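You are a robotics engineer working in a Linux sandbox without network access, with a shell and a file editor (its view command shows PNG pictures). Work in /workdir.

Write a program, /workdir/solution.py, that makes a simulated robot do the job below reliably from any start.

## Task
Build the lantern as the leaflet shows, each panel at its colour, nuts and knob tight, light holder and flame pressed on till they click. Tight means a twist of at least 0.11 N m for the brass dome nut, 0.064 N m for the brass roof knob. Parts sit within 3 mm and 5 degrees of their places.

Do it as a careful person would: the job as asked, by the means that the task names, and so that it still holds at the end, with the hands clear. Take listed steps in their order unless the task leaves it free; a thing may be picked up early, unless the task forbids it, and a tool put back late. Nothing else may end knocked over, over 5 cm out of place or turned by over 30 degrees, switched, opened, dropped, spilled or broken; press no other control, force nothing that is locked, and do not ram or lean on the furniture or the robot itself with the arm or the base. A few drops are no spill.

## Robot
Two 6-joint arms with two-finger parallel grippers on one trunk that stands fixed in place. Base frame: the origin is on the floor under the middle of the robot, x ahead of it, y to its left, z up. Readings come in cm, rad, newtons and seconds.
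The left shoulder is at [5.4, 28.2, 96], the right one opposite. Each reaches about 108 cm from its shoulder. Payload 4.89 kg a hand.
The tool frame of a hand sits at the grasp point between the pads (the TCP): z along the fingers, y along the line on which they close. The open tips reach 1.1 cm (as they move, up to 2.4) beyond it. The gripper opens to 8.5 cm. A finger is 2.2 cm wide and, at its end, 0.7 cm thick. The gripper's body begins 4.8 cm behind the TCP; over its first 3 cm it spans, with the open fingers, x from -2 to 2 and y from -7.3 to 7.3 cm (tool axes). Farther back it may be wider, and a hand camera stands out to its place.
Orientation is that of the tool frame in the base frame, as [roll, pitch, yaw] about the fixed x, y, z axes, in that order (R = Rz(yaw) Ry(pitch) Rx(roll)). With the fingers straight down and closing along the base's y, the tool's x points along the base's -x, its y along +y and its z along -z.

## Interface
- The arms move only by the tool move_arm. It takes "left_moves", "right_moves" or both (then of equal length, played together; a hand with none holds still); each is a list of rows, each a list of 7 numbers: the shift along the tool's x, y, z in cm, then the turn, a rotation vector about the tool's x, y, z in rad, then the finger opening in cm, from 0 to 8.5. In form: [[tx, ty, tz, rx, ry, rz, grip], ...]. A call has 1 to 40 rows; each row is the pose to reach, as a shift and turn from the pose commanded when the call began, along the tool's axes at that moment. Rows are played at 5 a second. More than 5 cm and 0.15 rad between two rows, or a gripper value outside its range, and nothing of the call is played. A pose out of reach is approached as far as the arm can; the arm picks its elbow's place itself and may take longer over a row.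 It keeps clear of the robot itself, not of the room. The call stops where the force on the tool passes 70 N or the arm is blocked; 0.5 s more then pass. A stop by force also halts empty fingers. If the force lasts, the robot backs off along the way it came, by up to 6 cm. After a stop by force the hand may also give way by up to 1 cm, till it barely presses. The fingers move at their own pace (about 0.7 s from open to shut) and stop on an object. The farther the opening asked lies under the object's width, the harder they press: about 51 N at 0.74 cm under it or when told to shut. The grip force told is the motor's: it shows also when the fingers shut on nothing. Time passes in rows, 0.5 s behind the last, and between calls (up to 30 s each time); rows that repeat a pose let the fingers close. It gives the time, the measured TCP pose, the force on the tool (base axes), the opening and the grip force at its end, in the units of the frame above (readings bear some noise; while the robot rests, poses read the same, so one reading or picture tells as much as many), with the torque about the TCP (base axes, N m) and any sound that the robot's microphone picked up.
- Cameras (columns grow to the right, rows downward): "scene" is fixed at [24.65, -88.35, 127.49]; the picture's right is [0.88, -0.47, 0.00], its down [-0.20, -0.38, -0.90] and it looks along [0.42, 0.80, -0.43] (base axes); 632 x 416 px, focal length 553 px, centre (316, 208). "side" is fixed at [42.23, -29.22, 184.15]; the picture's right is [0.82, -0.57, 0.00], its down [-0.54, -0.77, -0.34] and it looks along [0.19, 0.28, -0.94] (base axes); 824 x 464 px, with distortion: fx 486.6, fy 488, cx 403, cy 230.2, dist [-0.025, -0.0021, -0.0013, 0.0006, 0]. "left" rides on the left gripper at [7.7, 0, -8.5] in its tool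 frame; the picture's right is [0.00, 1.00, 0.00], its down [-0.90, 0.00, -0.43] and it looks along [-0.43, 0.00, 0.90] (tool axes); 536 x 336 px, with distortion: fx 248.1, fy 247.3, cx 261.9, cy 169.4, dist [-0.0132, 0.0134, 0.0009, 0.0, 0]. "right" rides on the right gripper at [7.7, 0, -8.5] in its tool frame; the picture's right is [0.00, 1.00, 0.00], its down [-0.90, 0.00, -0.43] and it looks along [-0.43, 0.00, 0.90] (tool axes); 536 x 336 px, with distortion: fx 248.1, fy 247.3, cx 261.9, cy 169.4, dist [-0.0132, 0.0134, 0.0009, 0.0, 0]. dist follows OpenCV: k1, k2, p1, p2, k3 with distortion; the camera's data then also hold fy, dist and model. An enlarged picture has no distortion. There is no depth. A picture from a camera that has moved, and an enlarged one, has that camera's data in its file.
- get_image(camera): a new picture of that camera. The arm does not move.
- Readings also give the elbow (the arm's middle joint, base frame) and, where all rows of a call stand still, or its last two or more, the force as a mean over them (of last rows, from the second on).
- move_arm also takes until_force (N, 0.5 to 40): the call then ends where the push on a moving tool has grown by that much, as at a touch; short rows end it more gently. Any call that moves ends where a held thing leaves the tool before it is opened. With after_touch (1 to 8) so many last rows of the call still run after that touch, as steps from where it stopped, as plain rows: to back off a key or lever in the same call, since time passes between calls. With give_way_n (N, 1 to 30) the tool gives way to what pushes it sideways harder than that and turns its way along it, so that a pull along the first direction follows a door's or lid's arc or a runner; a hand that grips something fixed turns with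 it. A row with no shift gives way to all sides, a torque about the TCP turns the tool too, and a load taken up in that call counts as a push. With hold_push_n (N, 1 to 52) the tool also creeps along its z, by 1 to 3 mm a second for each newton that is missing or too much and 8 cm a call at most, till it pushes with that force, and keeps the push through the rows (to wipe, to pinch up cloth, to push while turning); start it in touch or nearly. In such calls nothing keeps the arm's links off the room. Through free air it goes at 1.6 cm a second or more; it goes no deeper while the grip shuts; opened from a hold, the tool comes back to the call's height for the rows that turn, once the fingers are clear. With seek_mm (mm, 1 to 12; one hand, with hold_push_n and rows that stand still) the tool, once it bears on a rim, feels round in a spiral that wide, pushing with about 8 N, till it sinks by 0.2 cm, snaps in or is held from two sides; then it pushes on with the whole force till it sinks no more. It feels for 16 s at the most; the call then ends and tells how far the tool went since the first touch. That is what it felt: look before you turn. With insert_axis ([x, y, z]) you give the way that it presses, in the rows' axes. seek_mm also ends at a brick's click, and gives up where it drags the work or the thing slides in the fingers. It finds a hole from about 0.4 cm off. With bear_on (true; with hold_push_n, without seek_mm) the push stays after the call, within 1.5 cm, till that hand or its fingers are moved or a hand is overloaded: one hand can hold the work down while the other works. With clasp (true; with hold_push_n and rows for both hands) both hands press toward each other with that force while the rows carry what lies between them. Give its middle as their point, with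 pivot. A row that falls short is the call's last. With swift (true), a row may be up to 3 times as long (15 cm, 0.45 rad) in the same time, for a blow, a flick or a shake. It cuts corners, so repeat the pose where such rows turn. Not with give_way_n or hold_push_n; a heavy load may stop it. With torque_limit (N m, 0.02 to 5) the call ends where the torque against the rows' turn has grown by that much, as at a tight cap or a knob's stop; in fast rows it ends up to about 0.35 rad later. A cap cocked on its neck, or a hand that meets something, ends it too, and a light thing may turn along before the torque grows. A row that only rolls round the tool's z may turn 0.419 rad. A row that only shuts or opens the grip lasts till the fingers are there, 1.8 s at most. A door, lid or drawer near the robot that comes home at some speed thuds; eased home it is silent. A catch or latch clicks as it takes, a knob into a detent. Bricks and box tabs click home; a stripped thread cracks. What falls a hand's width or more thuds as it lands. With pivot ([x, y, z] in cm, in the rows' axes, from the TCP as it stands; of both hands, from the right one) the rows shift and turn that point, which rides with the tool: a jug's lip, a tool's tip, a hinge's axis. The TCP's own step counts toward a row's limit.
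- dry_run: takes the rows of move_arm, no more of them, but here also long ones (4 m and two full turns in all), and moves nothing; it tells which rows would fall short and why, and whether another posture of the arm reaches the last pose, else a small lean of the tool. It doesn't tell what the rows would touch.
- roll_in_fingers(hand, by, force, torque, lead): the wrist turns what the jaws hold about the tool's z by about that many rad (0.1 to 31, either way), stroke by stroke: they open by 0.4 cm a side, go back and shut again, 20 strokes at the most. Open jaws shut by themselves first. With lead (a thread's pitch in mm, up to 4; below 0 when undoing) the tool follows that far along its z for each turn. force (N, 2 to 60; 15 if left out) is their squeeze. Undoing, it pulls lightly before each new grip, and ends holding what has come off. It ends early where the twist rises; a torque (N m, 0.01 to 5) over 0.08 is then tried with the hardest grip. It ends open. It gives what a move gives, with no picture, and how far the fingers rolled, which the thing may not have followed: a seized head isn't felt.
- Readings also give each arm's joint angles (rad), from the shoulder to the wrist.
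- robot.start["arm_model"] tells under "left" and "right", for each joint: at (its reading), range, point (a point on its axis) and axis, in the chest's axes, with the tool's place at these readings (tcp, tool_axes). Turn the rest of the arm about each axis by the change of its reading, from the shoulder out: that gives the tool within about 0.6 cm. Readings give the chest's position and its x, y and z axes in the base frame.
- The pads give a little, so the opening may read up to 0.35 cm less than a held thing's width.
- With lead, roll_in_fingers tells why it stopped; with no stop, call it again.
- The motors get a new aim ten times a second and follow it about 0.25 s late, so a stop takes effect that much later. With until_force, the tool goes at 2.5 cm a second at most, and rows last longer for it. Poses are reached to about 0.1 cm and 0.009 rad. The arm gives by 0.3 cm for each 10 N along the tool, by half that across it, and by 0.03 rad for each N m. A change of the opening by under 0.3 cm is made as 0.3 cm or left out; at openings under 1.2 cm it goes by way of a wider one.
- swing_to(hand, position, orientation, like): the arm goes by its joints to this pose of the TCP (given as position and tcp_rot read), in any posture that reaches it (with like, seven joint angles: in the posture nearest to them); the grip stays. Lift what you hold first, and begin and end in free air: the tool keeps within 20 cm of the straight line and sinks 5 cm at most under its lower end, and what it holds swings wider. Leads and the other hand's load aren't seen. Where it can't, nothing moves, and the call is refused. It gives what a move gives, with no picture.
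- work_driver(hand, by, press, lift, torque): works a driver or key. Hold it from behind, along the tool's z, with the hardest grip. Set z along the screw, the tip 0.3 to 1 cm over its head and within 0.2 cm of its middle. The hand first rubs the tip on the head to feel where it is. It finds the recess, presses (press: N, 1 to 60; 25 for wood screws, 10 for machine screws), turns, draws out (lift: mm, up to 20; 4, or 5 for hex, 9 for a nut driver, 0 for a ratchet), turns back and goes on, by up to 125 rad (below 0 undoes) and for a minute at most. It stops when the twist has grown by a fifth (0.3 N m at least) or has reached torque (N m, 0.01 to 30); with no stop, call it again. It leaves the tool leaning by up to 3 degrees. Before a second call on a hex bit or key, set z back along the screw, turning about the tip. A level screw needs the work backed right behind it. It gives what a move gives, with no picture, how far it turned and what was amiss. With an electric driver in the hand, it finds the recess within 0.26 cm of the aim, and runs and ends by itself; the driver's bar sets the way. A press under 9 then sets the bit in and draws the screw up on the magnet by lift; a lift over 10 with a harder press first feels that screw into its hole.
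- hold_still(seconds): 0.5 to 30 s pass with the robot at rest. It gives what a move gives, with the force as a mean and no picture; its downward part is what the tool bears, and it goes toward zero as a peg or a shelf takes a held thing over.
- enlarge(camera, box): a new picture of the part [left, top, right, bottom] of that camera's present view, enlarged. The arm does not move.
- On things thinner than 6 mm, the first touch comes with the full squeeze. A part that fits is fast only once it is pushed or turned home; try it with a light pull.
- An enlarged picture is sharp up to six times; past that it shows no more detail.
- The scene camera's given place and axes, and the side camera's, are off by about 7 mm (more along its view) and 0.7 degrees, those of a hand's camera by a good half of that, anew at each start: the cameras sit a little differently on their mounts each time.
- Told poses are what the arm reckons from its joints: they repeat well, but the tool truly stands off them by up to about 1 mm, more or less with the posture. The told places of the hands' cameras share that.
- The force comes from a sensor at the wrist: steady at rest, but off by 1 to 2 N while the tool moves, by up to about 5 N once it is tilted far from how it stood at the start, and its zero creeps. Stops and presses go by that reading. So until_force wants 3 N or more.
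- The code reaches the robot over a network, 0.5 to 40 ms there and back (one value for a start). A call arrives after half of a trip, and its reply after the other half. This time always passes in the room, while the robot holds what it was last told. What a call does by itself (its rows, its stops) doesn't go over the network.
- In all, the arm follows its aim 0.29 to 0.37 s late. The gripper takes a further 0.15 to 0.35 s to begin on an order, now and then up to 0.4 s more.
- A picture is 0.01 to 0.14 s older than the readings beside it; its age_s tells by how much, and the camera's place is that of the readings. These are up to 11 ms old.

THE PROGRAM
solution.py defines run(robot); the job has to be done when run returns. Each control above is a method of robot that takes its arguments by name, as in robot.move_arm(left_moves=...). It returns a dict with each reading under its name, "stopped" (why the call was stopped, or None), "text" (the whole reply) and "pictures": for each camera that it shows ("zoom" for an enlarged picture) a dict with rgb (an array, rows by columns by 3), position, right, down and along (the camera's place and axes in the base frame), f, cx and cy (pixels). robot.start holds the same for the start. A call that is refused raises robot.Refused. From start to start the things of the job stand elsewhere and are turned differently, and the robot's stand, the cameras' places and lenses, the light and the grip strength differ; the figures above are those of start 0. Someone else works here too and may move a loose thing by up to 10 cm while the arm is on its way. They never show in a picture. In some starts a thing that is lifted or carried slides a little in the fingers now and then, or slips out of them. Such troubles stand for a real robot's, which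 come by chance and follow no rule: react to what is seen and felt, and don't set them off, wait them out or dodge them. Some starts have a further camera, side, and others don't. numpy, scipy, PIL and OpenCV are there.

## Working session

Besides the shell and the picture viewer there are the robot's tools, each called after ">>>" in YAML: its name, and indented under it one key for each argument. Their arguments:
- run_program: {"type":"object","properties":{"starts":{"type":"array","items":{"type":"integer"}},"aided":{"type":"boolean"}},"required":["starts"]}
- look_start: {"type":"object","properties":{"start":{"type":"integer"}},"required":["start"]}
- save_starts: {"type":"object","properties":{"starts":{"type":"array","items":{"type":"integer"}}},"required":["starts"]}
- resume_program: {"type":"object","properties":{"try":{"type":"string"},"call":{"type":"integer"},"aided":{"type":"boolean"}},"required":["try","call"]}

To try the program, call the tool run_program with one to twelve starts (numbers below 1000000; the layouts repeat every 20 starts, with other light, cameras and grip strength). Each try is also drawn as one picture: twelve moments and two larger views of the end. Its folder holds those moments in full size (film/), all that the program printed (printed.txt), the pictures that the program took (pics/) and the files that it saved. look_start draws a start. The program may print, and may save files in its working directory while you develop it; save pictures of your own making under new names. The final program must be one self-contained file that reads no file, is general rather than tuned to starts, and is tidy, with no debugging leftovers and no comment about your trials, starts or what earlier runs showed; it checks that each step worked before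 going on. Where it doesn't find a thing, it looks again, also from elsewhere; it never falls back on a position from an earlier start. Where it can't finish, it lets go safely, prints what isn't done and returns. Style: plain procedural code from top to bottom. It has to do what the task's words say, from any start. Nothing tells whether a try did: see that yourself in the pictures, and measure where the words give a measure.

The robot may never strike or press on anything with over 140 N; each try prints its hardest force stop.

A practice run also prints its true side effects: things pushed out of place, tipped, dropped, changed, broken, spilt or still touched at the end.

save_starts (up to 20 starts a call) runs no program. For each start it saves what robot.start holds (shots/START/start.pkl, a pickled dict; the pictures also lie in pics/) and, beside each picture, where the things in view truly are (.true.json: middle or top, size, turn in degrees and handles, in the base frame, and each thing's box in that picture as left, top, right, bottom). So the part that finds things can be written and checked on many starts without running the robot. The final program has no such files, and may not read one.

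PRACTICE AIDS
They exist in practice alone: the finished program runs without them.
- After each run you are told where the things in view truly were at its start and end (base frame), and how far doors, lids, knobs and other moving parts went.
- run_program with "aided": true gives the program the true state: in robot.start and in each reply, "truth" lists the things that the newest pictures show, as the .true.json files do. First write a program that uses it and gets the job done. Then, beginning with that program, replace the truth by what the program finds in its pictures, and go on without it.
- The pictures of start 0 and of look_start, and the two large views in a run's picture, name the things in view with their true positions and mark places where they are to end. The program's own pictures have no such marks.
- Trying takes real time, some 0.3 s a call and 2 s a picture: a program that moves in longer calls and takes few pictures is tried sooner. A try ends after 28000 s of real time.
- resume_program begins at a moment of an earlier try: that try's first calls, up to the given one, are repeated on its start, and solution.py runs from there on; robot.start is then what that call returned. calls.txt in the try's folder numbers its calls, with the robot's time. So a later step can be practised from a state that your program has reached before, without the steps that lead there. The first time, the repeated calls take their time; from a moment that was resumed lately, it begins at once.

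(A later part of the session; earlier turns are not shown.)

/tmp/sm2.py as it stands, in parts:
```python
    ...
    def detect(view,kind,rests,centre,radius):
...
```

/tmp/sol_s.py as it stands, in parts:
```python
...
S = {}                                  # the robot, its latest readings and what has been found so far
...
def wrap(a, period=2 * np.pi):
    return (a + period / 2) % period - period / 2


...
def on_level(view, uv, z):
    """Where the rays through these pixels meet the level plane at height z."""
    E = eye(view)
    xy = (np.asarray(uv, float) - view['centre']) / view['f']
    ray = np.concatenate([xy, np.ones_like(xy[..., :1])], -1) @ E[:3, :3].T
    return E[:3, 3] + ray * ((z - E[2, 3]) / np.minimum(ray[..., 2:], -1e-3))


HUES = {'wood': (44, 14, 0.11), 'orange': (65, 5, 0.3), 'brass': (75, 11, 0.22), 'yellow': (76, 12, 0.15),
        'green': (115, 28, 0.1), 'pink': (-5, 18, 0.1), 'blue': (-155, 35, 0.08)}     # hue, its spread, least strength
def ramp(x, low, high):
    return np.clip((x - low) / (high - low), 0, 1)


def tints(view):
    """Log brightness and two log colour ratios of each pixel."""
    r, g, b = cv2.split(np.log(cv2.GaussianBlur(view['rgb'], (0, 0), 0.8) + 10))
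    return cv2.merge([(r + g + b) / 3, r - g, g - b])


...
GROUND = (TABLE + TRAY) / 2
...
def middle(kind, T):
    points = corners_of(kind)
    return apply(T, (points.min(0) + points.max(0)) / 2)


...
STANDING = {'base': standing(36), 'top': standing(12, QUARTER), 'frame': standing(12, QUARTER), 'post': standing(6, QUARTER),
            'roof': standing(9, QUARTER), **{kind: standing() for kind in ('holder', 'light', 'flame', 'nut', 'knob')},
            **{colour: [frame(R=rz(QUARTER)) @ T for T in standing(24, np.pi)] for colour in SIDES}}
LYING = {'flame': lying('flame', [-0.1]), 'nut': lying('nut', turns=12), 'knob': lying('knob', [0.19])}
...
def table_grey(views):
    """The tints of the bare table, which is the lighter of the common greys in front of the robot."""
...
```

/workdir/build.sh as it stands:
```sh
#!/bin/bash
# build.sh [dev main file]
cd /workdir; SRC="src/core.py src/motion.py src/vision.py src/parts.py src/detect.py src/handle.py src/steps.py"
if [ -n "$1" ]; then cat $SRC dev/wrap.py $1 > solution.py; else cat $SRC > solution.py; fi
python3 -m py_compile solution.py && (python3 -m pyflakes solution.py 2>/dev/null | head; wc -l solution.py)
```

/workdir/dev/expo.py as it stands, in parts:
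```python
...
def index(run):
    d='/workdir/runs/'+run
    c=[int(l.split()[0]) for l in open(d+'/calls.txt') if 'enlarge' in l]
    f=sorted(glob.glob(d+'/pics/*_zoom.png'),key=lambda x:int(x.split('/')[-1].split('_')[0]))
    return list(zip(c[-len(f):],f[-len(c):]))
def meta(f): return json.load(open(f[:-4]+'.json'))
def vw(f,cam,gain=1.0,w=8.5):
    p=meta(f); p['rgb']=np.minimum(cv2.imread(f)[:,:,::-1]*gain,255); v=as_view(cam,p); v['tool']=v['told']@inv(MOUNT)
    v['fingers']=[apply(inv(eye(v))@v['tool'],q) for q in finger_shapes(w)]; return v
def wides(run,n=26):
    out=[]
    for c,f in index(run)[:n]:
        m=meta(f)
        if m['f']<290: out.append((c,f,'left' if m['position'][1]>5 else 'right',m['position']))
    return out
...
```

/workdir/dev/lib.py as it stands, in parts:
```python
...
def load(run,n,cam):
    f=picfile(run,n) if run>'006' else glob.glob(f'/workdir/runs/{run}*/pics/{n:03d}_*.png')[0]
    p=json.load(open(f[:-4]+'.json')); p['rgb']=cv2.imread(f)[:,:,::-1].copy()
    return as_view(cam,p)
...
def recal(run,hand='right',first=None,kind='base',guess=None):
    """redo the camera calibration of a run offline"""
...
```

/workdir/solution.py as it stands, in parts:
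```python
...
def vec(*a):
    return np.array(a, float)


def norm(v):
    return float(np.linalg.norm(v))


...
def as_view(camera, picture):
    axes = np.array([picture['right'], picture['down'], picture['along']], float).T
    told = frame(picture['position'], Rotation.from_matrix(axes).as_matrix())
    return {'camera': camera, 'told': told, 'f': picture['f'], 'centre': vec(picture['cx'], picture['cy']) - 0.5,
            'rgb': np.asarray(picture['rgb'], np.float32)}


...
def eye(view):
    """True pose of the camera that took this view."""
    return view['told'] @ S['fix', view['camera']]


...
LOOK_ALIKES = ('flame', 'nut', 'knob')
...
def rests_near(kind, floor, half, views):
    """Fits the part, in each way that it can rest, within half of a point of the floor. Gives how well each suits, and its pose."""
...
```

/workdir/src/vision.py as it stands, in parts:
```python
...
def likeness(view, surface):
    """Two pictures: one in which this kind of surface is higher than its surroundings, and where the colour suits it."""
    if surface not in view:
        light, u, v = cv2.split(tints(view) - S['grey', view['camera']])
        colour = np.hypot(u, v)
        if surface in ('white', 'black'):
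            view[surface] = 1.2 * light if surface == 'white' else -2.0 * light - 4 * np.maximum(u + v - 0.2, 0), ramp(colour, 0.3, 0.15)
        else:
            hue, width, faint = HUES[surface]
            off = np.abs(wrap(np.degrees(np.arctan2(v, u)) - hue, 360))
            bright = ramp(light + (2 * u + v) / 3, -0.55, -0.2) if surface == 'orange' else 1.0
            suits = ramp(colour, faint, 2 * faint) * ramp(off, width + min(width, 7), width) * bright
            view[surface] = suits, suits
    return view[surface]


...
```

```bash
cd /workdir; grep -n "likeness\|agreement(\|tints(" solution.py; sed -n 648,752p solution.py; sed -n 1655,1827p solution.py
```

```text
297:def tints(view):
303:def likeness(view, surface):
306:        light, u, v = cv2.split(tints(view) - S['grey', view['camera']])
577:        values.append(sample(tints(view), uv)[valid > 0])
607:            value, suits = (sample(image, uv) for image in likeness(view, surface))
662:        shade = sample(tints(view), project(view, apply(T, spots))).mean(1)
683:    hollow = np.median(np.ptp(sample(tints(view), project(view, apply(T, rings)))[..., 0], axis=0)) > 0.27
689:    shades = [sample(tints(view), project(view, apply(T, ground((0, 0), 0.9, 0.06, 4.4))))[..., 0] for view in views]
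700:            shades.append(sample(tints(view) - S['grey', view['camera']], uv)[:, valid.all(0) & (abs(facing) > 0.15)] * (1, 2, 2))
717:                suits = sample(likeness(view, colour)[1], uv)[:, valid.all(0)]
724:def agreement(kind, T, views):
734:    light, u, v = cv2.split(sample(tints(view) - S['grey', view['camera']], uv))
1037:            found.append(((share + agreement(kind, T, views) + usual) * (share > 0.25), T))
def measure(kind, guess, views, spread, reaches=(0.4, 0.25, 0.15, 0.08, 0.05)):
    """Refines a part's pose; spread gives the expected shifts and turns about its middle. Returns (share, pose)."""
    pivot = frame(middle(kind, guess))
    rest = inv(pivot) @ guess
    model = [(surface, pieces, covers + S['built'] * (kind == 'base')) for surface, pieces, covers in model_of(kind, guess)]
    x, share = fit(model, lambda x, view: inv(eye(view)) @ shifted(pivot, x) @ rest, spread, views, reaches)
    return share, shifted(pivot, x) @ rest


def by_notches(T, views):
    """A post's pose, turned by quarters so that its grooves are where its top shows notches."""
    patch, notches, weights = box(0.1, 0.08, (POST_HEIGHT, POST_HEIGHT)), [], []
    spots = np.array([turned(patch + (1.05 if k % 2 else 0.85, 0, 0), k * QUARTER / 2) for k in range(8)])
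    for view in views:
        shade = sample(tints(view), project(view, apply(T, spots))).mean(1)
        notches.append(np.minimum(0.5, np.linalg.norm(shade[::2] - np.median(shade[1::2], 0), axis=1)))
        behind = bearing(-apply(inv(T), eye(view)[:3, 3]))      # a rod may hide the side that is turned away
        weights.append(0.02 + (np.abs(wrap(np.arange(4) * QUARTER - behind)) > 0.55))
    notch = np.average(notches, 0, weights)
    return T @ frame(R=rz(QUARTER * np.argmax(notch + np.roll(notch, 1))))


def shows_bore(T, views):
    """Whether what seems a standing nut has its bore upward, which is a deeper gold than the face round it."""
    def gold(view, radii):
        return np.median(sample(channel(view, 'brass'), project(view, apply(T, lathe([(r, 1.8) for r in radii], sides=12))[None])))

    return np.mean([gold(view, (0.08, 0.2)) - gold(view, (0.45, 0.6)) for view in views]) > 0.12


def by_mouth(T, views):
    """The holder's pose, turned over if need be: its wall shows as a ring in its mouth, while its underside is plain."""
    toward, view = max(((unit(apply(inv(T), eye(view)[:3, 3]) - HOLDER_HEIGHT / 2 * UP), view) for view in views), key=lambda v: abs(v[0][2]))
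    rings = np.array([lathe([(r, HOLDER_HEIGHT * (toward[2] > 0))]) for r in np.linspace(1.5, 2.1, 7)])
    rings = rings[:, np.abs(rings[0, :, :2] @ toward[:2]) < 0.9]      # where they are not foreshortened
    hollow = np.median(np.ptp(sample(tints(view), project(view, apply(T, rings)))[..., 0], axis=0)) > 0.27
    return T if hollow == (toward[2] > 0) else turned_over('holder', T)


def gleam(T, views):
    """How brightly the stud shows on what seems a standing roof; a square piece of dark tray has none."""
    shades = [sample(tints(view), project(view, apply(T, ground((0, 0), 0.9, 0.06, 4.4))))[..., 0] for view in views]
    return np.mean([np.percentile(light, 98) - np.median(light) for light in shades])


def by_strip(colour, T, views):
    """A fallen panel's pose, turned end for end if need be, so that its black strip is at the foot."""
    def evidence(P):
        shades = []
        for view in views:
            facing = unit(eye(view)[:3, 3] - P[:3, 3]) @ P[:3, 0]
            uv, valid = seen(view, apply(P, [[(np.copysign(0.15, facing), y, z) for y in np.arange(-4, 4.1, 0.5)] for z in (0.6, 0.3, -0.3)]))
            shades.append(sample(tints(view) - S['grey', view['camera']], uv)[:, valid.all(0) & (abs(facing) > 0.15)] * (1, 2, 2))
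        inner, outer, beyond = np.concatenate(shades, 1)
        step = np.linalg.norm(outer - beyond, axis=1) - np.linalg.norm(outer - inner, axis=1)
        shows = 2 * np.percentile(step, 35) - 0.5 * np.median(inner[:, 0]) if len(step) else 0.5
        return shows + 0.3 * P[2, 2] - 2 * max(0.0, TABLE - 0.1 - lowest(colour, P))

    return max(T, turned_over(colour, T), key=evidence)


def by_near_end(colour, T, views):
    """A held panel's pose, turned end for end if the end toward the camera belies it: at the foot, the strip parts face and rim."""
    for P, is_foot in ((T, False), (turned_over(colour, T), True)):
        gaps = []
        for view in views:
            x, _, z = apply(inv(P), eye(view)[:3, 3])
            uv, valid = seen(view, apply(P, [[(np.copysign(0.15, x), y / 2, h / 10) for y in range(-7, 8)] for h in range(98, 136)]))
            if abs(x) > 3 and z > PANEL_HEIGHT and valid.all(0).sum() > 3:
                suits = sample(likeness(view, colour)[1], uv)[:, valid.all(0)]
                gaps += list((np.minimum(np.maximum.accumulate(suits), np.maximum.accumulate(suits[::-1])[::-1]) - suits).sum(0) / 10)
        if gaps and (np.median(gaps) > 0.4) != is_foot:
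            return turned_over(colour, T)
    return T


def agreement(kind, T, views):
    """How well the part's silhouette at T is filled with its colour, and free of it around."""
    return float(np.mean([max(0.0, silhouette_scores(view, kind, [T], GRAIN[kind] * 1.1).max()) for view in views]))


def room(view, centre, half, own=None):
    """A function that gives, for points near centre, the distance to anything in the view that is not bare top."""
    grain = half / 80
    grid = ground(centre, half, grain, centre[2])
    uv, valid = seen(view, grid)
    light, u, v = cv2.split(sample(tints(view) - S['grey', view['camera']], uv))
    taken = (np.hypot(u, v) > 0.17) | (light > 0.3) | (valid == 0)
    if own is not None:
        mine = paint(view['open'].shape, [project(view, apply(own[1], piece)) for piece in pieces_of(own[0])])
        taken &= cv2.dilate(sample(mine, uv), np.ones((5, 5), np.uint8)) == 0
    taken = cv2.morphologyEx(taken.astype(np.uint8), cv2.MORPH_OPEN, np.ones((2, 2), np.uint8))
    taken |= paint(taken.shape, [(piece - grid[0, 0])[:, :2] / grain for piece in S['things'].values()])      # some are too grey to show
    distance = cv2.distanceTransform(1 - taken, cv2.DIST_L2, 5) - cv2.distanceTransform(taken, cv2.DIST_L2, 5)
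    return lambda points: grain * sample(distance, (points[None, :, :2] - grid[0, 0, :2]) / grain)[0]


# ---------------------------------------------------------------- getting about

BODY = [box((-5.4, 0), 3.0, (-11.7, -8.0)), box((0, 9.5), 1.7, (-11.3, -8.0)), box(3.8, 3.8, (-16.0, -10.0)),
        box(5.0, 5.0, (-30.0, -16.0))]  # the hand behind its knuckles, in tool axes
JOINT_RADIUS = 5.5
TABLE_SIDE = 60.0                       # the table's half-width
LOW = 5.0                               # a load this high over the trays clears all but the tall parts
OUTWARD = {'left': vec(0, 1, 0), 'right': vec(0, -1, 0)}
def carrier():
    return next((hand for hand in OTHER if S['held', hand]), None)


def fetch(kind, goals):
    """Gets a part into a hand so that it can be brought to one of the goals. After trouble it is looked at, or now and then gripped anew."""
    anew = carrier() and (S['attempt'] % 3 == 0 or kind in SIDES)
    for _ in range(6):
        if not carrier():
            T, views = locate(kind)
            take(kind, T, views, goals)
            anew = kind in SIDES and T[2, 2] < 0.97
        hand = carrier()
        if is_ready(hand, *S['held', hand], goals) and not anew:
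            return
        if kind in SIDES:
            hand_over(hand, goals, S['attempt'] % 3 == 0)
        else:
            set_down(hand)
        anew = False
    raise Trouble('the %s does not come to sit right in the hand' % kind)


# ---------------------------------------------------------------- the lantern

SHOWS = 0.27                            # so much of a thing's outline has to show for it to count as seen


def on_base(z, xy=(0, 0, 0), yaw=0.0):
    return S['base'] @ frame(xy + z * UP, rz(yaw))


def post_place(a, z=BASE_FLOOR):
    """Pose of the post that is turned by a on the base, so that its grooves face its neighbours."""
    return on_base(z, rz(a) @ (-5, 5, 0), a)


def all_round(T, turns):
    return [T @ M for M in standing(turns)]


def record(kind, T):
    S['done'].append((kind, inv(S['base']) @ T))
    S['built'] += [apply(inv(S['base']) @ T, piece) for piece in pieces_of(kind)]


def sight(wanted, hand='right'):
    """Measures things on the lantern, given as (kind, expected pose), from opposite sides. Gives (share, pose, views) for each."""
    targets = [(apply(T, POST_HEIGHT * UP), 2.2) if kind == 'post' else (middle(kind, T), size_of(kind) + 0.8) for kind, T in wanted]
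    over = np.mean([point for point, _ in targets], 0)
    ahead = bearing(over - S['shoulder', hand])
    views = []
    for yaw in sorted((ahead + 1.4, ahead - 1.7), key=lambda a: abs(wrap(a - bearing(-S['aim', hand][:3, 0])))):
        travel(hand, above(hand, raised(down(over, yaw), 6)), grip=None if S['held', hand] else 8.5)
        views.append([look(hand, point, radius) for point, radius in targets])
    return [(*measure(kind, T, pair, FIRM if kind != 'post' else (0.3, 0.3, 0.15, 0.004, 0.004, 0.08)), pair)
            for (kind, T), pair in zip(wanted, zip(*views))]


def refined(*wanted, hand='right'):
    """The poses of things on the lantern: as they are seen, or else as they are expected."""
    return [P if share > SHOWS else T for (_, T), (share, P, _) in zip(wanted, sight(wanted, hand))]


def rod_tops(corners):
    return [T[:3, 3] for T in refined(*[('rod', on_base(ROD_TOP, c)) for c in corners])]


def landmark():
    """The part that shows best where the lantern stands, and its height."""
    return ('top', POST_TOP) if any(kind == 'frame' for kind, _ in S['done']) else ('base', 0.0)


def find_lantern():
    """Measures anew where the lantern stands. Returns how far it has moved."""
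    (kind, z), before = landmark(), S['base']
    (share, T, views), = sight([(kind, on_base(z))])
    if share < 0.6:
        searched, = sight([(kind, examine(kind, on_base(z), 11)[1])])
        tries = [(share + 0.1, T), measure(kind, on_base(z), views, LOOSE, COARSE), searched, (SHOWS + 0.1, on_base(z))]
        tries += [measure(kind, on_base(z, d * level(a)), views, FIRM) for d in (0.7, 1.4, 2.1) for a in SIDES.values()]
        T = max(tries, key=lambda t: t[0])[1]
    yaw = bearing(before[:3, 0])
    S['base'] = frame(vec(*T[:2, 3], before[2, 3]), rz(yaw + wrap(bearing(T[:3, 0]) - yaw, QUARTER)))
    return max(norm(apply(S['base'], c) - apply(before, c)) for c in CORNERS)


def seems_unmoved(hand):
    """A quick look at the lantern. Half of its outline would still fit if it had slid along two of its sides."""
    kind, z = landmark()
    share, T = measure(kind, on_base(z), [look(hand, on_base(z)[:3, 3], 10)], FIRM)
    return share > (SHOWS if S['held', hand][0] == 'nut' else 0.62) and norm((T - on_base(z))[:2, 3]) < 0.4


def was_left_at(T):
    """Whether the part in question last left the fingers about over T."""
    return S['last'] is not None and not carrier() and norm((S['last'] - T)[:2, 3]) < 4


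def is_there(kind, T, leeway=0.33):
    """Looks whether the part that last left the fingers sits at T."""
    share, P, views = sight([(kind, T)])[0] if was_left_at(T) else (0.0, T, None)
    if share < (0.42 if kind == 'light' else SHOWS):
        return False
    S['last'] = P = by_notches(P, views) if kind == 'post' else by_mouth(P, views) if kind == 'holder' else P
    miss = middle(kind, P) - middle(kind, T)
    square = kind not in ('post', 'frame', 'roof') or abs(wrap(bearing(P[:3, 0]) - bearing(T[:3, 0]))) < 0.3
    return square and norm(miss[:2]) < 0.45 and abs(miss[2]) < leeway and P[2, 2] > 0.997


def handiest(poses, width, hand='right'):
    """Of these tool poses, the one that leaves the hand and its wrist the most room."""
    tall = obstacles()
    poses = [G for G in poses if reachable(hand, G)]
    if not poses:
        raise Trouble('the hand cannot get to the place on the lantern')
    return min(poses, key=lambda G: abs(posture(hand, G)[2]) - 0.3 * posture(hand, G)[0] - 3 * min(clearance(hand, G, width, tall), 2.5))


def hover(goals):
    """Brings the load to whichever of these poses, just over its seat, suits the hand best. Returns the tool's pose."""
    hand = carrier()
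    kind, H = S['held', hand][0], check_hold(hand)
    G = handiest([raised(T @ inv(H), 2.5) for T in goals], opening(hand) + 1.2, hand)
    travel(hand, above(hand, G))
    if kind != 'frame' and not seems_unmoved(hand):
        if find_lantern() > 0.3:
            raise Trouble('the lantern has been moved')
        travel(hand, above(hand, G))
    G = bring(hand, raised(G, -2.5) @ H)
    if not is_ready(hand, *S['held', hand], goals):
        raise Trouble('the %s has slid in the fingers' % kind)
    short = lower(hand, 2.5)
    return raised(G, short + 0.4) if short > 0.2 else G


def enter(G, depth, push=3.0):
    """Lowers the load from G by depth. Where it lands on a rim, it pecks at places further and further round."""
    hand = carrier()
    kind, H = S['held', hand]
    spread, wide = (0.6 if kind in SIDES else 1, 1, 1), kind in ('frame', 'roof', *SIDES)
    for k in range(25):
        far, twist = 0.06 * k ** 0.5, wide * wrap(1.5 * k + S['attempt'], 2.4)
        there = G @ H @ frame(far * np.cos(twist) * level(2.4 * k + S['attempt']) * spread, rz(far * np.sin(twist) / size_of(kind))) @ inv(H)
        go(hand, at_height(S['aim', hand], G[2, 3]), there)
        settle(hand, there)
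        if lower(hand, S['aim', hand][2, 3] - G[2, 3] + depth, push, 0.12) < 0.2:
            return
    if kind in ('frame', 'roof'):
        set_down(hand)                  # it hides the lantern, which has to be measured anew
    raise Trouble('the %s does not go in' % kind)


def seat(T, inward=0.0):
    """Lowers the load until it rests, which should be at the height of T. If it stops short, it is wiggled."""
    hand = carrier()
    kind, H = S['held', hand]

    def left():
        return (tcp(hand) @ H)[2, 3] - T[2, 3]

    if left() > 2.0:
        lower(hand, left() - 1.5, 8.0, 0.45)
    towards = inward * unit((S['base'][:3, 3] - tcp(hand)[:3, 3]) * (1, 1, 0) + 1e-9)
    for twist in (0.0, 0.04, -0.08, 0.04):
        play(hand, [shifted(S['aim', hand], np.r_[towards + 0.1 * UP, 0, 0, twist * (kind == 'post')])] * 2)
        lower(hand, left() + 0.6, 5.0, 0.15)
        if left() < 0.25:
            break
    if left() > 1.0 + 0.25 * np.ptp(corners_of(kind)[:, 2]):
        raise Trouble('the %s does not go down to its place' % kind)
```

```bash
cd /workdir; cat > dev/expo2.py <<'E'
__name__='x'
exec(open('/workdir/dev/expo.py').read())
import time
old=likeness
def new(view, surface):
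    if surface not in view:
        light, u, v = cv2.split(tints(view) - S['grey', view['camera']])
        colour = np.hypot(u, v)
        if surface in ('white', 'black'):
            view[surface] = 1.2 * light if surface == 'white' else -2.0 * light - 4 * np.maximum(u + v - 0.2, 0), ramp(colour, 0.3, 0.15)
        else:
            hue, width, faint = HUES[surface]
            off, bright = wrap(np.degrees(np.arctan2(v, u)) - hue, 360), 1.0
            if surface == 'orange':
                bright = ramp(light + (2 * u + v) / 3, -0.55, -0.2)
                off -= np.clip(off, 0, 22 * ramp(cv2.blur(view['rgb'][..., 0], (3, 3)), 230, 250))
            suits = ramp(colour, faint, 2 * faint) * ramp(np.abs(off), width + min(width, 7), width) * bright
            view[surface] = suits, suits
    return view[surface]
R={r[0]:r for r in pickle.load(open('/tmp/greys.pkl','rb'))}
def lookout_pic(run):
    return next((c,f) for c,f,cam,p in wides(run) if cam=='right' and c>15)
for run in sys.argv[2:]:
    run=next(r for r in R if r.endswith('start'+run))
    c,f=lookout_pic(run); t0=np.exp(R[run][1][0])-10
    for table in sorted({round(t0),235,260}):
        line='%s %3d'%(run[9:],table)
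        for kind in sys.argv[1].split(','):
          for fn in ((old,new) if kind=='flame' else (old,)):
            likeness=fn; v=vw(f,'right',table/t0); S['grey','right']=table_grey([v])
            r=detect(v,kind,STANDING[kind]+LYING.get(kind,[]),on_level(v,v['centre'],GROUND),26)
            line+=' | %s '%(kind if fn is old else 'NEW')+' '.join('%.2f(%.0f,%.0f)'%(s,*middle(kind,T)[:2]) for s,T in r[:5 if kind=='nut' else 3 if kind in('flame','knob') else 2])
        print(line,flush=True)
E
time (python3 dev/expo2.py flame 111 97 108 109 110 > /tmp/o1 & python3 dev/expo2.py flame 112 113 114 116 117 > /tmp/o2; wait); cat /tmp/o1 /tmp/o2
```

```text
111 234 | flame 0.58(95,-18) 0.53(57,-37) 0.38(64,-46) | NEW 0.86(56,-44) 0.67(57,-37) 0.65(64,-23)
111 235 | flame 0.58(95,-18) 0.53(57,-37) 0.38(64,-46) | NEW 0.86(56,-44) 0.66(57,-37) 0.65(64,-23)
111 260 | flame 0.58(95,-18) 0.51(57,-37) 0.38(64,-46) | NEW 0.82(56,-44) 0.69(57,-37) 0.68(64,-24)
97 192 | flame 0.86(65,-60) 0.56(70,-53) 0.56(76,-37) | NEW 0.86(65,-60) 0.65(74,-39) 0.61(70,-53)
97 235 | flame 0.63(65,-60) 0.59(76,-37) 0.44(70,-53) | NEW 0.86(65,-60) 0.62(74,-39) 0.57(75,-40)
97 260 | flame 0.43(70,-53) 0.37(67,-48) 0.36(106,-29) | NEW 0.86(65,-60) 0.62(74,-39) 0.60(75,-40)
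108 164 | flame 0.69(75,-36) 0.66(81,-38) 0.66(69,-39) | NEW 0.72(69,-39) 0.69(75,-36) 0.66(70,-31)
108 235 | flame 0.70(75,-36) 0.40(81,-38) 0.39(70,-31) | NEW 0.79(81,-38) 0.68(75,-36) 0.61(69,-39)
108 260 | flame 0.71(75,-36) 0.34(70,-31) 0.33(69,-39) | NEW 0.84(81,-38) 0.68(75,-36) 0.61(75,-21)
109 164 | flame 0.79(62,-18) 0.66(63,-23) 0.65(62,-29) | NEW 0.79(62,-18) 0.67(63,-23) 0.66(62,-29)
109 235 | flame 0.75(85,-47) 0.65(62,-18) 0.59(62,-29) | NEW 0.75(85,-47) 0.66(62,-18) 0.64(68,-20)
109 260 | flame 0.63(62,-18) 0.60(62,-29) 0.56(74,-45) | NEW 0.79(85,-47) 0.63(62,-18) 0.62(68,-20)
110 165 | flame 0.80(59,-38) 0.71(63,-33) 0.69(56,-18) | NEW 0.80(59,-38) 0.71(63,-33) 0.70(56,-18)
110 235 | flame 0.67(63,-33) 0.54(56,-28) 0.53(56,-33) | NEW 0.83(59,-38) 0.67(63,-33) 0.61(63,-20)
110 260 | flame 0.66(63,-33) 0.52(63,-34) 0.51(56,-28) | NEW 0.83(59,-38) 0.66(63,-33) 0.64(63,-20)
112 169 | flame 0.70(80,-60) 0.66(70,-51) 0.55(71,-49) | NEW 0.70(80,-60) 0.66(70,-51) 0.60(68,-32)
112 235 | flame 0.55(70,-51) 0.49(80,-60) 0.39(61,-45) | NEW 0.77(80,-60) 0.65(68,-31) 0.61(69,-30)
112 260 | flame 0.43(70,-51) 0.39(61,-45) 0.31(65,-48) | NEW 0.80(80,-60) 0.64(69,-30) 0.60(70,-32)
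113 152 | flame 0.69(68,-39) 0.68(58,-39) 0.63(57,-50) | NEW 0.70(58,-39) 0.69(68,-39) 0.65(58,-34)
113 235 | flame 0.65(68,-39) 0.38(58,-39) 0.37(58,-34) | NEW 0.81(57,-50) 0.68(68,-39) 0.59(58,-39)
113 260 | flame 0.65(68,-38) 0.35(58,-34) 0.33(58,-39) | NEW 0.83(57,-50) 0.67(68,-39) 0.61(58,-39)
114 174 | flame 0.81(72,-58) 0.65(69,-52) 0.54(73,-66) | NEW 0.81(72,-58) 0.70(69,-52) 0.61(68,-47)
114 235 | flame 0.69(72,-58) 0.42(69,-52) 0.39(68,-47) | NEW 0.84(72,-58) 0.61(73,-38) 0.56(69,-52)
114 260 | flame 0.38(68,-47) 0.38(69,-52) 0.37(73,-66) | NEW 0.86(72,-58) 0.61(73,-37) 0.56(76,-39)
116 155 | flame 0.78(68,-43) 0.75(78,-42) 0.65(72,-42) | NEW 0.78(68,-43) 0.75(78,-42) 0.68(72,-42)
116 235 | flame 0.74(78,-42) 0.53(72,-42) 0.45(104,-21) | NEW 0.80(68,-43) 0.74(78,-42) 0.69(74,-29)
116 260 | flame 0.75(78,-42) 0.48(72,-42) 0.45(104,-21) | NEW 0.80(68,-43) 0.75(78,-42) 0.67(75,-28)
117 154 | flame 0.82(65,-59) 0.76(71,-53) 0.64(67,-47) | NEW 0.82(65,-59) 0.77(71,-53) 0.68(67,-47)
117 235 | flame 0.39(71,-53) 0.34(67,-47) | NEW 0.85(66,-59) 0.59(74,-38) 0.55(76,-40)
117 260 | flame 0.34(71,-53) | NEW 0.84(66,-59) 0.62(74,-38) 0.56(76,-40)
real	0m9.225s
user	0m17.774s
sys	0m0.290s
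```

```bash
cd /workdir; ls runs/032_start97 runs/031_start9 runs/030_start9 2>/dev/null | grep -v jpg | head -40; python3 - <<'E'
import re
s=open('src/vision.py').read()
a=s.index("            off = np.abs(wrap(np.degrees(np.arctan2(v, u)) - hue, 360))")
b=s.index("            view[surface] = suits, suits")
s=s[:a]+"""            off, bright = wrap(np.degrees(np.arctan2(v, u)) - hue, 360), 1.0
            if surface == 'orange':
                off -= np.clip(off, 0, 22 * glare(view))
                bright = ramp(light + (2 * u + v) / 3, -0.55, -0.2)
            suits = ramp(colour, faint, 2 * faint) * ramp(np.abs(off), width + min(width, 7), width) * bright
"""+s[b:]
s=s.replace('''def likeness(view, surface):''','''def glare(view):
    """Where an overexposed camera's red is at its limit, so that orange looks yellow."""
    return ramp(S['grey', view['camera']][0], 5.22, 5.32) * ramp(cv2.blur(view['rgb'][..., 0], (3, 3)), 230, 250)


def likeness(view, surface):''')
open('src/vision.py','w').write(s)
E
cat src/core.py src/motion.py src/vision.py src/parts.py src/detect.py src/handle.py src/steps.py | diff - old/final_b.py
cat > dev/expo3.py <<'E'
__name__='x'
exec(open('/workdir/dev/expo.py').read())
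R={r[0]:r for r in pickle.load(open('/tmp/greys.pkl','rb'))}
G=glare
for run in sys.argv[3:]:
    run=next(r for r in R if r.endswith('start'+run))
    c,f=next((c,f) for c,f,cam,p in wides(run) if cam=='right' and c>15); t0=np.exp(R[run][1][0])-10
    for table in [round(t0)]+list(map(int,sys.argv[2].split(','))):
        line='%s %3d'%(run[9:],table)
        for kind in sys.argv[1].split(','):
            v=vw(f,'right',table/t0); S['grey','right']=table_grey([v])
            r=detect(v,kind,STANDING[kind]+LYING.get(kind,[]),on_level(v,v['centre'],GROUND),26)
            line+=' | %s '%kind+' '.join('%.2f(%.0f,%.0f)'%(s,*middle(kind,T)[:2]) for s,T in r[:6 if kind=='nut' else 3 if kind in('flame','knob') else 2])
        print(line,flush=True)
E
time (python3 dev/expo3.py flame,light,holder,roof,frame 185,200,235 111 108 109 110 > /tmp/o1 & python3 dev/expo3.py flame,light,holder,roof,frame 185,200,235 112 113 116 117 > /tmp/o2; wait); cat /tmp/o1 /tmp/o2;  python3 dev/expo3.py nut,knob 235 111 108 109 113
```

```text
303,307d302
< def glare(view):
<     """Where an overexposed camera's red is at its limit, so that orange looks yellow."""
<     return ramp(S['grey', view['camera']][0], 5.22, 5.32) * ramp(cv2.blur(view['rgb'][..., 0], (3, 3)), 230, 250)
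< 
< 
317,321c312,314
<             off, bright = wrap(np.degrees(np.arctan2(v, u)) - hue, 360), 1.0
<             if surface == 'orange':
<                 off -= np.clip(off, 0, 22 * glare(view))
<                 bright = ramp(light + (2 * u + v) / 3, -0.55, -0.2)
<             suits = ramp(colour, faint, 2 * faint) * ramp(np.abs(off), width + min(width, 7), width) * bright
---
>             off = np.abs(wrap(np.degrees(np.arctan2(v, u)) - hue, 360))
>             bright = ramp(light + (2 * u + v) / 3, -0.55, -0.2) if surface == 'orange' else 1.0
>             suits = ramp(colour, faint, 2 * faint) * ramp(off, width + min(width, 7), width) * bright
111 234 | flame 0.86(56,-44) 0.66(57,-37) 0.65(64,-23) | light 0.77(64,-30) 0.53(96,-24) | holder 0.88(64,-22) 0.28(95,-18) | roof 0.73(74,-42) 0.70(76,-26) | frame 0.72(76,-27) 0.56(72,-8)
111 185 | flame 0.61(95,-18) 0.54(57,-37) 0.38(64,-46) | light 0.76(64,-30) 0.53(96,-24) | holder 0.87(64,-22) 0.28(95,-18) | roof 0.73(74,-42) 0.71(76,-26) | frame 0.72(76,-27) 0.57(72,-8)
111 200 | flame 0.60(95,-18) 0.54(57,-37) 0.38(64,-46) | light 0.76(64,-30) 0.53(96,-24) | holder 0.87(64,-22) 0.28(95,-18) | roof 0.73(74,-42) 0.71(76,-26) | frame 0.72(76,-27) 0.56(72,-8)
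111 235 | flame 0.86(56,-44) 0.66(57,-37) 0.65(64,-23) | light 0.76(64,-30) 0.53(96,-24) | holder 0.88(64,-22) 0.28(95,-18) | roof 0.73(74,-42) 0.70(76,-26) | frame 0.72(76,-27) 0.56(72,-8)
108 164 | flame 0.69(75,-36) 0.66(81,-38) 0.66(69,-39) | light 0.88(76,-30) 0.50(113,-20) | holder 0.90(76,-23) | roof 0.74(86,-43) 0.67(88,-28) | frame 0.67(88,-28) 0.56(84,-5)
108 185 | flame 0.69(75,-36) 0.65(81,-38) 0.54(69,-39) | light 0.88(76,-30) 0.50(113,-20) | holder 0.90(76,-23) | roof 0.74(86,-43) 0.66(88,-28) | frame 0.67(88,-28) 0.55(84,-5)
108 200 | flame 0.69(75,-36) 0.67(81,-38) 0.49(69,-39) | light 0.87(76,-30) 0.50(113,-20) | holder 0.90(76,-23) | roof 0.74(86,-43) 0.66(88,-28) | frame 0.67(88,-28) 0.55(84,-5)
108 235 | flame 0.70(75,-36) 0.40(81,-38) 0.39(70,-31) | light 0.85(76,-30) 0.50(87,-28) | holder 0.90(76,-23) | roof 0.74(86,-43) 0.66(88,-28) | frame 0.67(88,-28) 0.55(84,-5)
109 164 | flame 0.79(62,-18) 0.66(63,-23) 0.65(62,-29) | light 0.84(67,-26) 0.55(102,-13) | holder 0.90(69,-19) | roof 0.80(78,-37) 0.71(82,-23) | frame 0.70(82,-24) 0.49(76,-3)
109 185 | flame 0.76(62,-18) 0.64(62,-29) 0.61(74,-45) | light 0.84(67,-26) 0.55(102,-13) | holder 0.90(69,-19) | roof 0.81(78,-37) 0.71(82,-23) | frame 0.70(82,-24) 0.49(76,-3)
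109 200 | flame 0.71(62,-18) 0.62(62,-29) 0.61(85,-47) | light 0.83(67,-26) 0.55(102,-13) | holder 0.90(69,-19) | roof 0.81(78,-37) 0.71(82,-23) | frame 0.69(82,-24) 0.49(76,-3)
109 235 | flame 0.75(85,-47) 0.65(62,-18) 0.59(62,-29) | light 0.81(67,-26) 0.54(103,-13) | holder 0.91(69,-19) | roof 0.81(78,-37) 0.71(82,-23) | frame 0.69(82,-24) 0.51(76,-3)
110 165 | flame 0.80(59,-38) 0.71(63,-33) 0.69(56,-18) | light 0.81(63,-27) 0.45(94,-17) | holder 0.88(63,-19) | roof 0.75(74,-38) 0.61(76,-21) | frame 0.73(77,-21) 0.58(70,-3)
110 185 | flame 0.81(59,-38) 0.69(63,-33) 0.66(56,-28) | light 0.81(63,-27) 0.45(93,-17) | holder 0.89(63,-19) | roof 0.76(74,-38) 0.61(76,-21) | frame 0.73(77,-21) 0.58(70,-3)
110 200 | flame 0.81(59,-38) 0.69(63,-33) 0.62(56,-28) | light 0.80(63,-27) 0.44(93,-17) | holder 0.89(63,-19) | roof 0.76(74,-38) 0.61(76,-21) | frame 0.73(77,-21) 0.58(70,-3)
110 235 | flame 0.83(59,-38) 0.67(63,-33) 0.61(63,-20) | light 0.77(63,-27) 0.43(94,-17) | holder 0.88(63,-19) | roof 0.76(74,-38) 0.61(76,-21) | frame 0.73(77,-21) 0.61(70,-3)
112 169 | flame 0.70(80,-60) 0.66(70,-51) 0.55(71,-49) | light 0.88(68,-40) 0.50(108,-29) | holder 0.91(69,-31) | roof 0.81(82,-36) 0.74(80,-51) | frame 0.61(82,-36) 0.46(78,-16)
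112 185 | flame 0.71(80,-60) 0.67(70,-50) 0.55(70,-30) | light 0.88(68,-40) 0.50(108,-29) | holder 0.91(69,-31) | roof 0.81(82,-36) 0.74(80,-51) | frame 0.61(82,-36) 0.46(78,-16)
112 200 | flame 0.72(80,-60) 0.67(70,-51) 0.49(61,-45) | light 0.88(68,-40) 0.51(108,-29) | holder 0.91(69,-31) | roof 0.81(82,-36) 0.74(80,-51) | frame 0.61(82,-36) 0.46(78,-16)
112 235 | flame 0.55(70,-51) 0.49(80,-60) 0.39(61,-45) | light 0.85(68,-40) 0.51(108,-29) | holder 0.90(69,-31) | roof 0.81(82,-36) 0.75(80,-51) | frame 0.61(82,-36) 0.46(78,-16)
113 152 | flame 0.69(68,-39) 0.68(58,-39) 0.63(57,-50) | light 0.86(65,-33) 0.51(101,-26) | holder 0.90(65,-25) | roof 0.76(76,-43) 0.68(77,-28) | frame 0.72(77,-29) 0.52(72,-7)
113 185 | flame 0.73(57,-50) 0.68(68,-39) 0.52(58,-39) | light 0.86(65,-33) 0.51(101,-26) | holder 0.90(65,-25) | roof 0.76(76,-43) 0.68(77,-28) | frame 0.72(77,-29) 0.52(72,-7)
113 200 | flame 0.68(68,-39) 0.53(57,-50) 0.47(58,-39) | light 0.85(65,-33) 0.51(101,-26) | holder 0.88(65,-25) | roof 0.76(76,-43) 0.68(77,-28) | frame 0.71(77,-29) 0.52(72,-7)
113 235 | flame 0.65(68,-39) 0.38(58,-39) 0.37(58,-34) | light 0.84(65,-33) 0.51(101,-26) | holder 0.82(65,-25) | roof 0.77(76,-43) 0.68(77,-28) | frame 0.71(77,-29) 0.52(72,-7)
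116 155 | flame 0.78(68,-43) 0.75(78,-42) 0.65(72,-42) | light 0.84(74,-35) 0.55(105,-26) | holder 0.89(74,-28) | roof 0.76(86,-46) 0.64(86,-31) | frame 0.75(86,-31) 0.54(82,-11)
116 185 | flame 0.79(68,-43) 0.74(78,-42) 0.64(72,-42) | light 0.83(74,-35) 0.56(105,-26) | holder 0.89(74,-28) | roof 0.76(86,-46) 0.64(86,-31) | frame 0.75(86,-31) 0.54(82,-11)
116 200 | flame 0.77(68,-43) 0.74(78,-42) 0.64(72,-42) | light 0.83(74,-35) 0.56(105,-26) | holder 0.89(74,-28) | roof 0.76(86,-46) 0.64(86,-31) | frame 0.74(86,-31) 0.54(82,-11)
116 235 | flame 0.74(78,-42) 0.53(72,-42) 0.45(104,-21) | light 0.81(74,-35) 0.54(105,-26) | holder 0.89(74,-28) | roof 0.77(86,-46) 0.64(86,-31) | frame 0.76(86,-31) 0.54(82,-11)
117 154 | flame 0.82(65,-59) 0.76(71,-53) 0.64(67,-47) | light 0.86(75,-47) 0.55(106,-34) | holder 0.89(75,-39) | roof 0.67(83,-57) 0.65(87,-42) | frame 0.75(87,-43) 0.55(81,-21)
117 185 | flame 0.83(65,-59) 0.53(71,-53) 0.52(75,-39) | light 0.86(75,-47) 0.55(106,-34) | holder 0.89(75,-39) | roof 0.67(83,-57) 0.65(87,-42) | frame 0.75(87,-43) 0.55(81,-21)
117 200 | flame 0.62(65,-59) 0.50(71,-53) 0.46(77,-39) | light 0.85(75,-47) 0.54(106,-34) | holder 0.89(75,-39) | roof 0.67(83,-57) 0.65(87,-42) | frame 0.74(87,-43) 0.55(81,-21)
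117 235 | flame 0.85(66,-59) 0.59(74,-38) 0.55(76,-40) | light 0.84(75,-47) 0.53(106,-34) | holder 0.87(75,-39) | roof 0.67(83,-57) 0.64(87,-42) | frame 0.75(87,-43) 0.55(81,-21)
111 234 | nut 0.87(57,-32) 0.86(57,-37) 0.85(57,-26) 0.81(58,-19) 0.72(65,-45) 0.68(56,-44) | knob 0.87(65,-46) 0.55(58,-19) 0.53(57,-32)
111 235 | nut 0.87(57,-32) 0.86(57,-37) 0.85(57,-26) 0.81(58,-19) 0.72(65,-45) 0.68(56,-44) | knob 0.87(65,-46) 0.55(58,-19) 0.53(57,-32)
108 164 | nut 0.90(70,-31) 0.87(68,-26) 0.83(68,-19) 0.77(69,-39) 0.75(75,-35) 0.58(77,-4) | knob 0.79(75,-36) 0.61(70,-31) 0.58(67,-27)
108 235 | nut 0.85(70,-31) 0.83(68,-26) 0.79(68,-19) 0.75(75,-35) 0.74(69,-39) 0.52(81,-38) | knob 0.80(75,-36) 0.55(70,-31) 0.51(67,-27)
109 164 | nut 0.88(62,-23) 0.88(62,-18) 0.88(62,-29) 0.88(60,-33) 0.73(74,-45) 0.59(69,-4) | knob 0.85(74,-45) 0.68(62,-29) 0.57(69,-4)
109 235 | nut 0.85(62,-23) 0.85(62,-18) 0.84(60,-33) 0.83(62,-29) 0.69(74,-45) 0.63(74,-44) | knob 0.83(74,-45) 0.62(62,-29) 0.52(60,-33)
113 152 | nut 0.89(58,-29) 0.88(58,-34) 0.84(58,-39) 0.78(53,-19) 0.74(67,-39) 0.55(65,-7) | knob 0.79(68,-39) 0.65(58,-34) 0.59(58,-29)
113 235 | nut 0.81(58,-29) 0.80(58,-34) 0.79(58,-39) 0.74(67,-39) 0.67(53,-19) 0.56(57,-50) | knob 0.81(68,-39) 0.58(58,-34) 0.52(65,-25)
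real	0m46.508s
user	1m31.711s
sys	0m0.339s
```

```bash
cd /workdir; sed -n 1091,1112p solution.py; cat > dev/expo4.py <<'E'
__name__='x'
exec(open('/workdir/dev/expo.py').read())
R={r[0]:r for r in pickle.load(open('/tmp/greys.pkl','rb'))}
G=glare
for run in sys.argv[1:]:
    run=next(r for r in R if r.endswith('start'+run))
    recal(run); t0=np.exp(R[run][1][0])-10
    I=index(run); pairs=[]
    for (c,f),(c2,f2) in zip(I[20:],I[21:]):
        a,b=meta(f),meta(f2)
        if c2==c+2 and min(a['f'],b['f'])>500 and a['position'][1]<0:
            V=[as_view('right',{**m,'rgb':[[0]]}) for m in (a,b)]
            P=[on_level(v,vec(268,166),GROUND+.8) for v in V]
            if norm(P[0]-P[1])<1.2 and abs(V[0]['told'][:3,0]@V[1]['told'][:3,0])<.3 and norm((P[0]-S['base'][:3,3])[:2])>12 and all(norm(P[0]-q)>2 for *_,q in pairs):
                pairs.append((c,f,f2,np.mean(P,0)))
    for c,f,f2,p in pairs[:7]:
        line='%s %4d (%.0f,%.0f)'%(run[9:],c,*p[:2])
        for table in (t0,235):
            V=[vw(x,'right',table/t0) for x in (f,f2)]; S['grey','right']=R[run][1]+np.float32([np.log((table+10)/(t0+10)),0,0])
            line+=' | %3d'%table
            for kind in LOOK_ALIKES:
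                q,T=max([(0,np.eye(4))]+rests_near(kind,vec(*p[:2],GROUND),2.2,V),key=lambda f:f[0])
                line+=' %s %.2f t%-3.0f'%(kind[0],q,np.degrees(np.arccos(T[2,2].clip(-1,1))))
        print(line,flush=True)
E
time (timeout 100 python3 dev/expo4.py 108 109 116 > /tmp/o1 2>&1 & timeout 100 python3 dev/expo4.py 113 117 112 > /tmp/o2 2>&1; wait); cat /tmp/o1 /tmp/o2
```

```text
def calibrate(hand, kind, floor=None):
    """Finds how the hand's camera really sits, from views all round of one part, which may stand at a known height. Returns its pose."""
    for guess in spot(kind, 0.4):
        target = middle(kind, guess)
        ahead = bearing(target - S['shoulder', hand])
        views = []
        for yaw, lean in ((1.5, 0), (1.2, 0.4), (0, 0.45), (-1.2, 0.4), (-1.5, 0), (0, 0)):
            T = down(target, ahead + yaw, lean)
            T[:3, 3] -= T[:3, 2] * (safe_height(hand, T) + 0.5 - target[2]) / np.cos(lean)
            travel(hand, within_reach(hand, T))
            views.append(look(hand, target, size_of(kind) + 0.5))
        matches = match(views[-1:], kind, STANDING[kind], vec(*target[:2], guess[2, 3]), 2.0)
        start = at_height(matches[0][1] if matches else guess, floor or GROUND)
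        x, share = fit(MODELS[kind], lambda x, view: inv(view['told'] @ shifted(np.eye(4), x)) @ shifted(start, np.r_[x[6:9], 0, 0, x[9]]),
                       [0.4] * 3 + [0.01] * 3 + [1.0, 1.0, 0.002 if floor else 0.4, 0.15], views, (1.4, 1.2, 1.0, 0.8, 0.6, 0.4, 0.25, 0.15, 0.1, 0.06))
        if share > 0.5:
            S['fix', hand] = shifted(np.eye(4), x)
            return shifted(start, np.r_[x[6:9], 0, 0, x[9]])
    raise Trouble('the %s is not to be found' % kind)


# ---------------------------------------------------------------- choosing a grip
108  111 (76,-29) | 164 f 0.00 t0   n 0.00 t0   k 0.00 t0   | 235 f 0.00 t0   n 0.00 t0   k 0.00 t0  
108  151 (80,-37) | 164 f 1.62 t90  n 0.00 t0   k 0.00 t0   | 235 f 1.68 t90  n 0.00 t0   k 0.00 t0  
108  183 (76,-44) | 164 f 1.64 t92  n 0.74 t97  k 0.00 t0   | 235 f 1.66 t92  n 0.00 t0   k 0.00 t0  
108  222 (74,-26) | 164 f 1.71 t86  n 0.00 t0   k 0.00 t0   | 235 f 1.72 t86  n 0.83 t92  k 0.00 t0  
108  256 (75,-40) | 164 f 1.48 t2   n 0.00 t0   k 0.00 t0   | 235 f 1.50 t2   n 0.00 t0   k 0.00 t0  
108 1296 (70,-30) | 164 f 0.00 t0   n 1.31 t1   k 0.00 t0   | 235 f 0.00 t0   n 1.31 t1   k 0.00 t0  
108 1343 (67,-26) | 164 f 0.00 t0   n 1.32 t2   k 0.00 t0   | 235 f 0.00 t0   n 1.32 t3   k 0.00 t0  
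109  109 (68,-26) | 163 f 0.00 t0   n 0.00 t0   k 0.00 t0   | 235 f 0.00 t0   n 0.00 t0   k 0.00 t0  
109  147 (85,-48) | 163 f 1.43 t86  n 0.00 t0   k 0.00 t0   | 235 f 1.49 t86  n 0.00 t0   k 0.00 t0  
109  179 (68,-47) | 163 f 1.37 t2   n 0.00 t0   k 0.00 t0   | 235 f 1.41 t2   n 0.00 t0   k 0.00 t0  
109  833 (63,-28) | 163 f 0.63 t4   n 1.33 t2   k 0.00 t0   | 235 f 0.78 t3   n 1.31 t2   k 0.00 t0  
109  884 (60,-33) | 163 f 0.00 t0   n 1.39 t4   k 0.00 t0   | 235 f 0.62 t1   n 1.32 t4   k 0.00 t0  
109  931 (63,-18) | 163 f 0.00 t0   n 1.29 t3   k 0.00 t0   | 235 f 0.00 t0   n 1.30 t2   k 0.00 t0  
109  971 (68,-19) | 163 f 0.00 t0   n 1.34 t1   k 0.00 t0   | 235 f 0.70 t1   n 1.35 t3   k 0.00 t0  
116  118 (74,-35) | 154 f 0.00 t0   n 0.00 t0   k 0.00 t0   | 235 f 0.00 t0   n 0.00 t0   k 0.00 t0  
116  160 (68,-43) | 154 f 1.71 t85  n 0.00 t0   k 0.00 t0   | 235 f 1.74 t85  n 0.00 t0   k 0.00 t0  
116  189 (73,-56) | 154 f 1.42 t2   n 0.00 t0   k 0.00 t0   | 235 f 1.49 t2   n 0.00 t0   k 0.00 t0  
116  822 (68,-37) | 154 f 0.00 t0   n 1.36 t2   k 0.00 t0   | 235 f 0.00 t0   n 1.32 t3   k 0.00 t0  
116  862 (72,-42) | 154 f 0.63 t1   n 1.37 t2   k 0.00 t0   | 235 f 0.71 t1   n 1.31 t2   k 0.00 t0  
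116  892 (67,-32) | 154 f 0.00 t0   n 1.28 t2   k 0.00 t0   | 235 f 0.74 t3   n 1.27 t2   k 0.00 t0  
116  935 (67,-27) | 154 f 0.00 t0   n 1.31 t2   k 0.00 t0   | 235 f 0.00 t0   n 1.31 t2   k 0.00 t0  
113  100 (65,-33) | 151 f 0.00 t0   n 0.00 t0   k 0.00 t0   | 235 f 0.00 t0   n 0.00 t0   k 0.00 t0  
113  146 (57,-50) | 151 f 1.69 t91  n 0.00 t0   k 0.00 t0   | 235 f 1.71 t91  n 0.00 t0   k 0.00 t0  
113  257 (57,-52) | 151 f 1.71 t88  n 0.79 t97  k 0.00 t0   | 235 f 1.72 t88  n 0.75 t97  k 0.00 t0  
113 1002 (58,-34) | 151 f 0.87 t2   n 1.30 t2   k 0.00 t0   | 235 f 0.94 t2   n 1.28 t3   k 0.00 t0  
113 1079 (58,-29) | 151 f 0.65 t2   n 1.25 t1   k 0.00 t0   | 235 f 0.79 t1   n 1.23 t2   k 0.00 t0  
113 1120 (58,-39) | 151 f 0.79 t2   n 1.28 t2   k 0.00 t0   | 235 f 0.90 t2   n 1.24 t2   k 0.00 t0  
113 1166 (67,-39) | 151 f 0.55 t104 n 1.06 t68  k 1.57 t79  | 235 f 0.00 t0   n 1.09 t66  k 1.55 t79 
117   99 (74,-48) | 153 f 0.00 t0   n 0.00 t0   k 0.00 t0   | 235 f 0.00 t0   n 0.00 t0   k 0.00 t0  
117  140 (65,-60) | 153 f 1.62 t90  n 0.76 t91  k 0.00 t0   | 235 f 1.64 t90  n 0.82 t90  k 0.00 t0  
117  192 (72,-43) | 153 f 1.70 t88  n 0.00 t0   k 0.00 t0   | 235 f 1.62 t91  n 0.00 t0   k 0.00 t0  
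117  218 (74,-45) | 153 f 1.52 t2   n 0.00 t0   k 0.00 t0   | 235 f 1.56 t2   n 0.00 t0   k 0.00 t0  
117  857 (67,-47) | 153 f 0.00 t0   n 1.33 t2   k 0.00 t0   | 235 f 0.70 t3   n 1.27 t2   k 0.00 t0  
117  912 (66,-42) | 153 f 0.00 t0   n 1.26 t2   k 0.00 t0   | 235 f 0.00 t0   n 1.22 t1   k 0.00 t0  
117  964 (70,-53) | 153 f 0.00 t0   n 1.30 t1   k 0.00 t0   | 235 f 0.69 t2   n 1.25 t1   k 0.00 t0  
112   98 (68,-40) | 168 f 0.00 t0   n 0.00 t0   k 0.00 t0   | 235 f 0.00 t0   n 0.00 t0   k 0.00 t0  
112  136 (80,-59) | 168 f 1.62 t89  n 0.71 t98  k 0.00 t0   | 235 f 1.65 t90  n 0.83 t100 k 0.00 t0  
112  735 (60,-45) | 168 f 0.00 t0   n 1.30 t2   k 0.00 t0   | 235 f 0.67 t2   n 1.25 t1   k 0.00 t0  
112  785 (65,-48) | 168 f 0.00 t0   n 1.33 t3   k 0.00 t0   | 235 f 0.70 t3   n 1.26 t2   k 0.00 t0  
112  831 (62,-35) | 168 f 0.00 t0   n 1.37 t3   k 0.00 t0   | 235 f 0.74 t2   n 1.29 t0   k 0.00 t0  
112  870 (62,-30) | 168 f 0.00 t0   n 1.38 t2   k 0.00 t0   | 235 f 0.62 t1   n 1.32 t1   k 0.00 t0  
112  957 (70,-50) | 168 f 0.00 t0   n 1.13 t72  k 1.56 t77  | 235 f 0.81 t2   n 1.09 t72  k 1.55 t76 
real	0m19.531s
user	0m34.646s
sys	0m0.511s
```

```bash
cd /workdir; ./build.sh; diff solution.py old/final_b.py; cp solution.py old/final_c.py; df -h /workdir | tail -1
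```

```text
2100 solution.py
303,307d302
< def glare(view):
<     """Where an overexposed camera's red is at its limit, so that orange looks yellow."""
<     return ramp(S['grey', view['camera']][0], 5.22, 5.32) * ramp(cv2.blur(view['rgb'][..., 0], (3, 3)), 230, 250)
< 
< 
317,321c312,314
<             off, bright = wrap(np.degrees(np.arctan2(v, u)) - hue, 360), 1.0
<             if surface == 'orange':
<                 off -= np.clip(off, 0, 22 * glare(view))
<                 bright = ramp(light + (2 * u + v) / 3, -0.55, -0.2)
<             suits = ramp(colour, faint, 2 * faint) * ramp(np.abs(off), width + min(width, 7), width) * bright
---
>             off = np.abs(wrap(np.degrees(np.arctan2(v, u)) - hue, 360))
>             bright = ramp(light + (2 * u + v) / 3, -0.55, -0.2) if surface == 'orange' else 1.0
>             suits = ramp(colour, faint, 2 * faint) * ramp(off, width + min(width, 7), width) * bright
/dev/vda        252G   13G   69G  16% /
```

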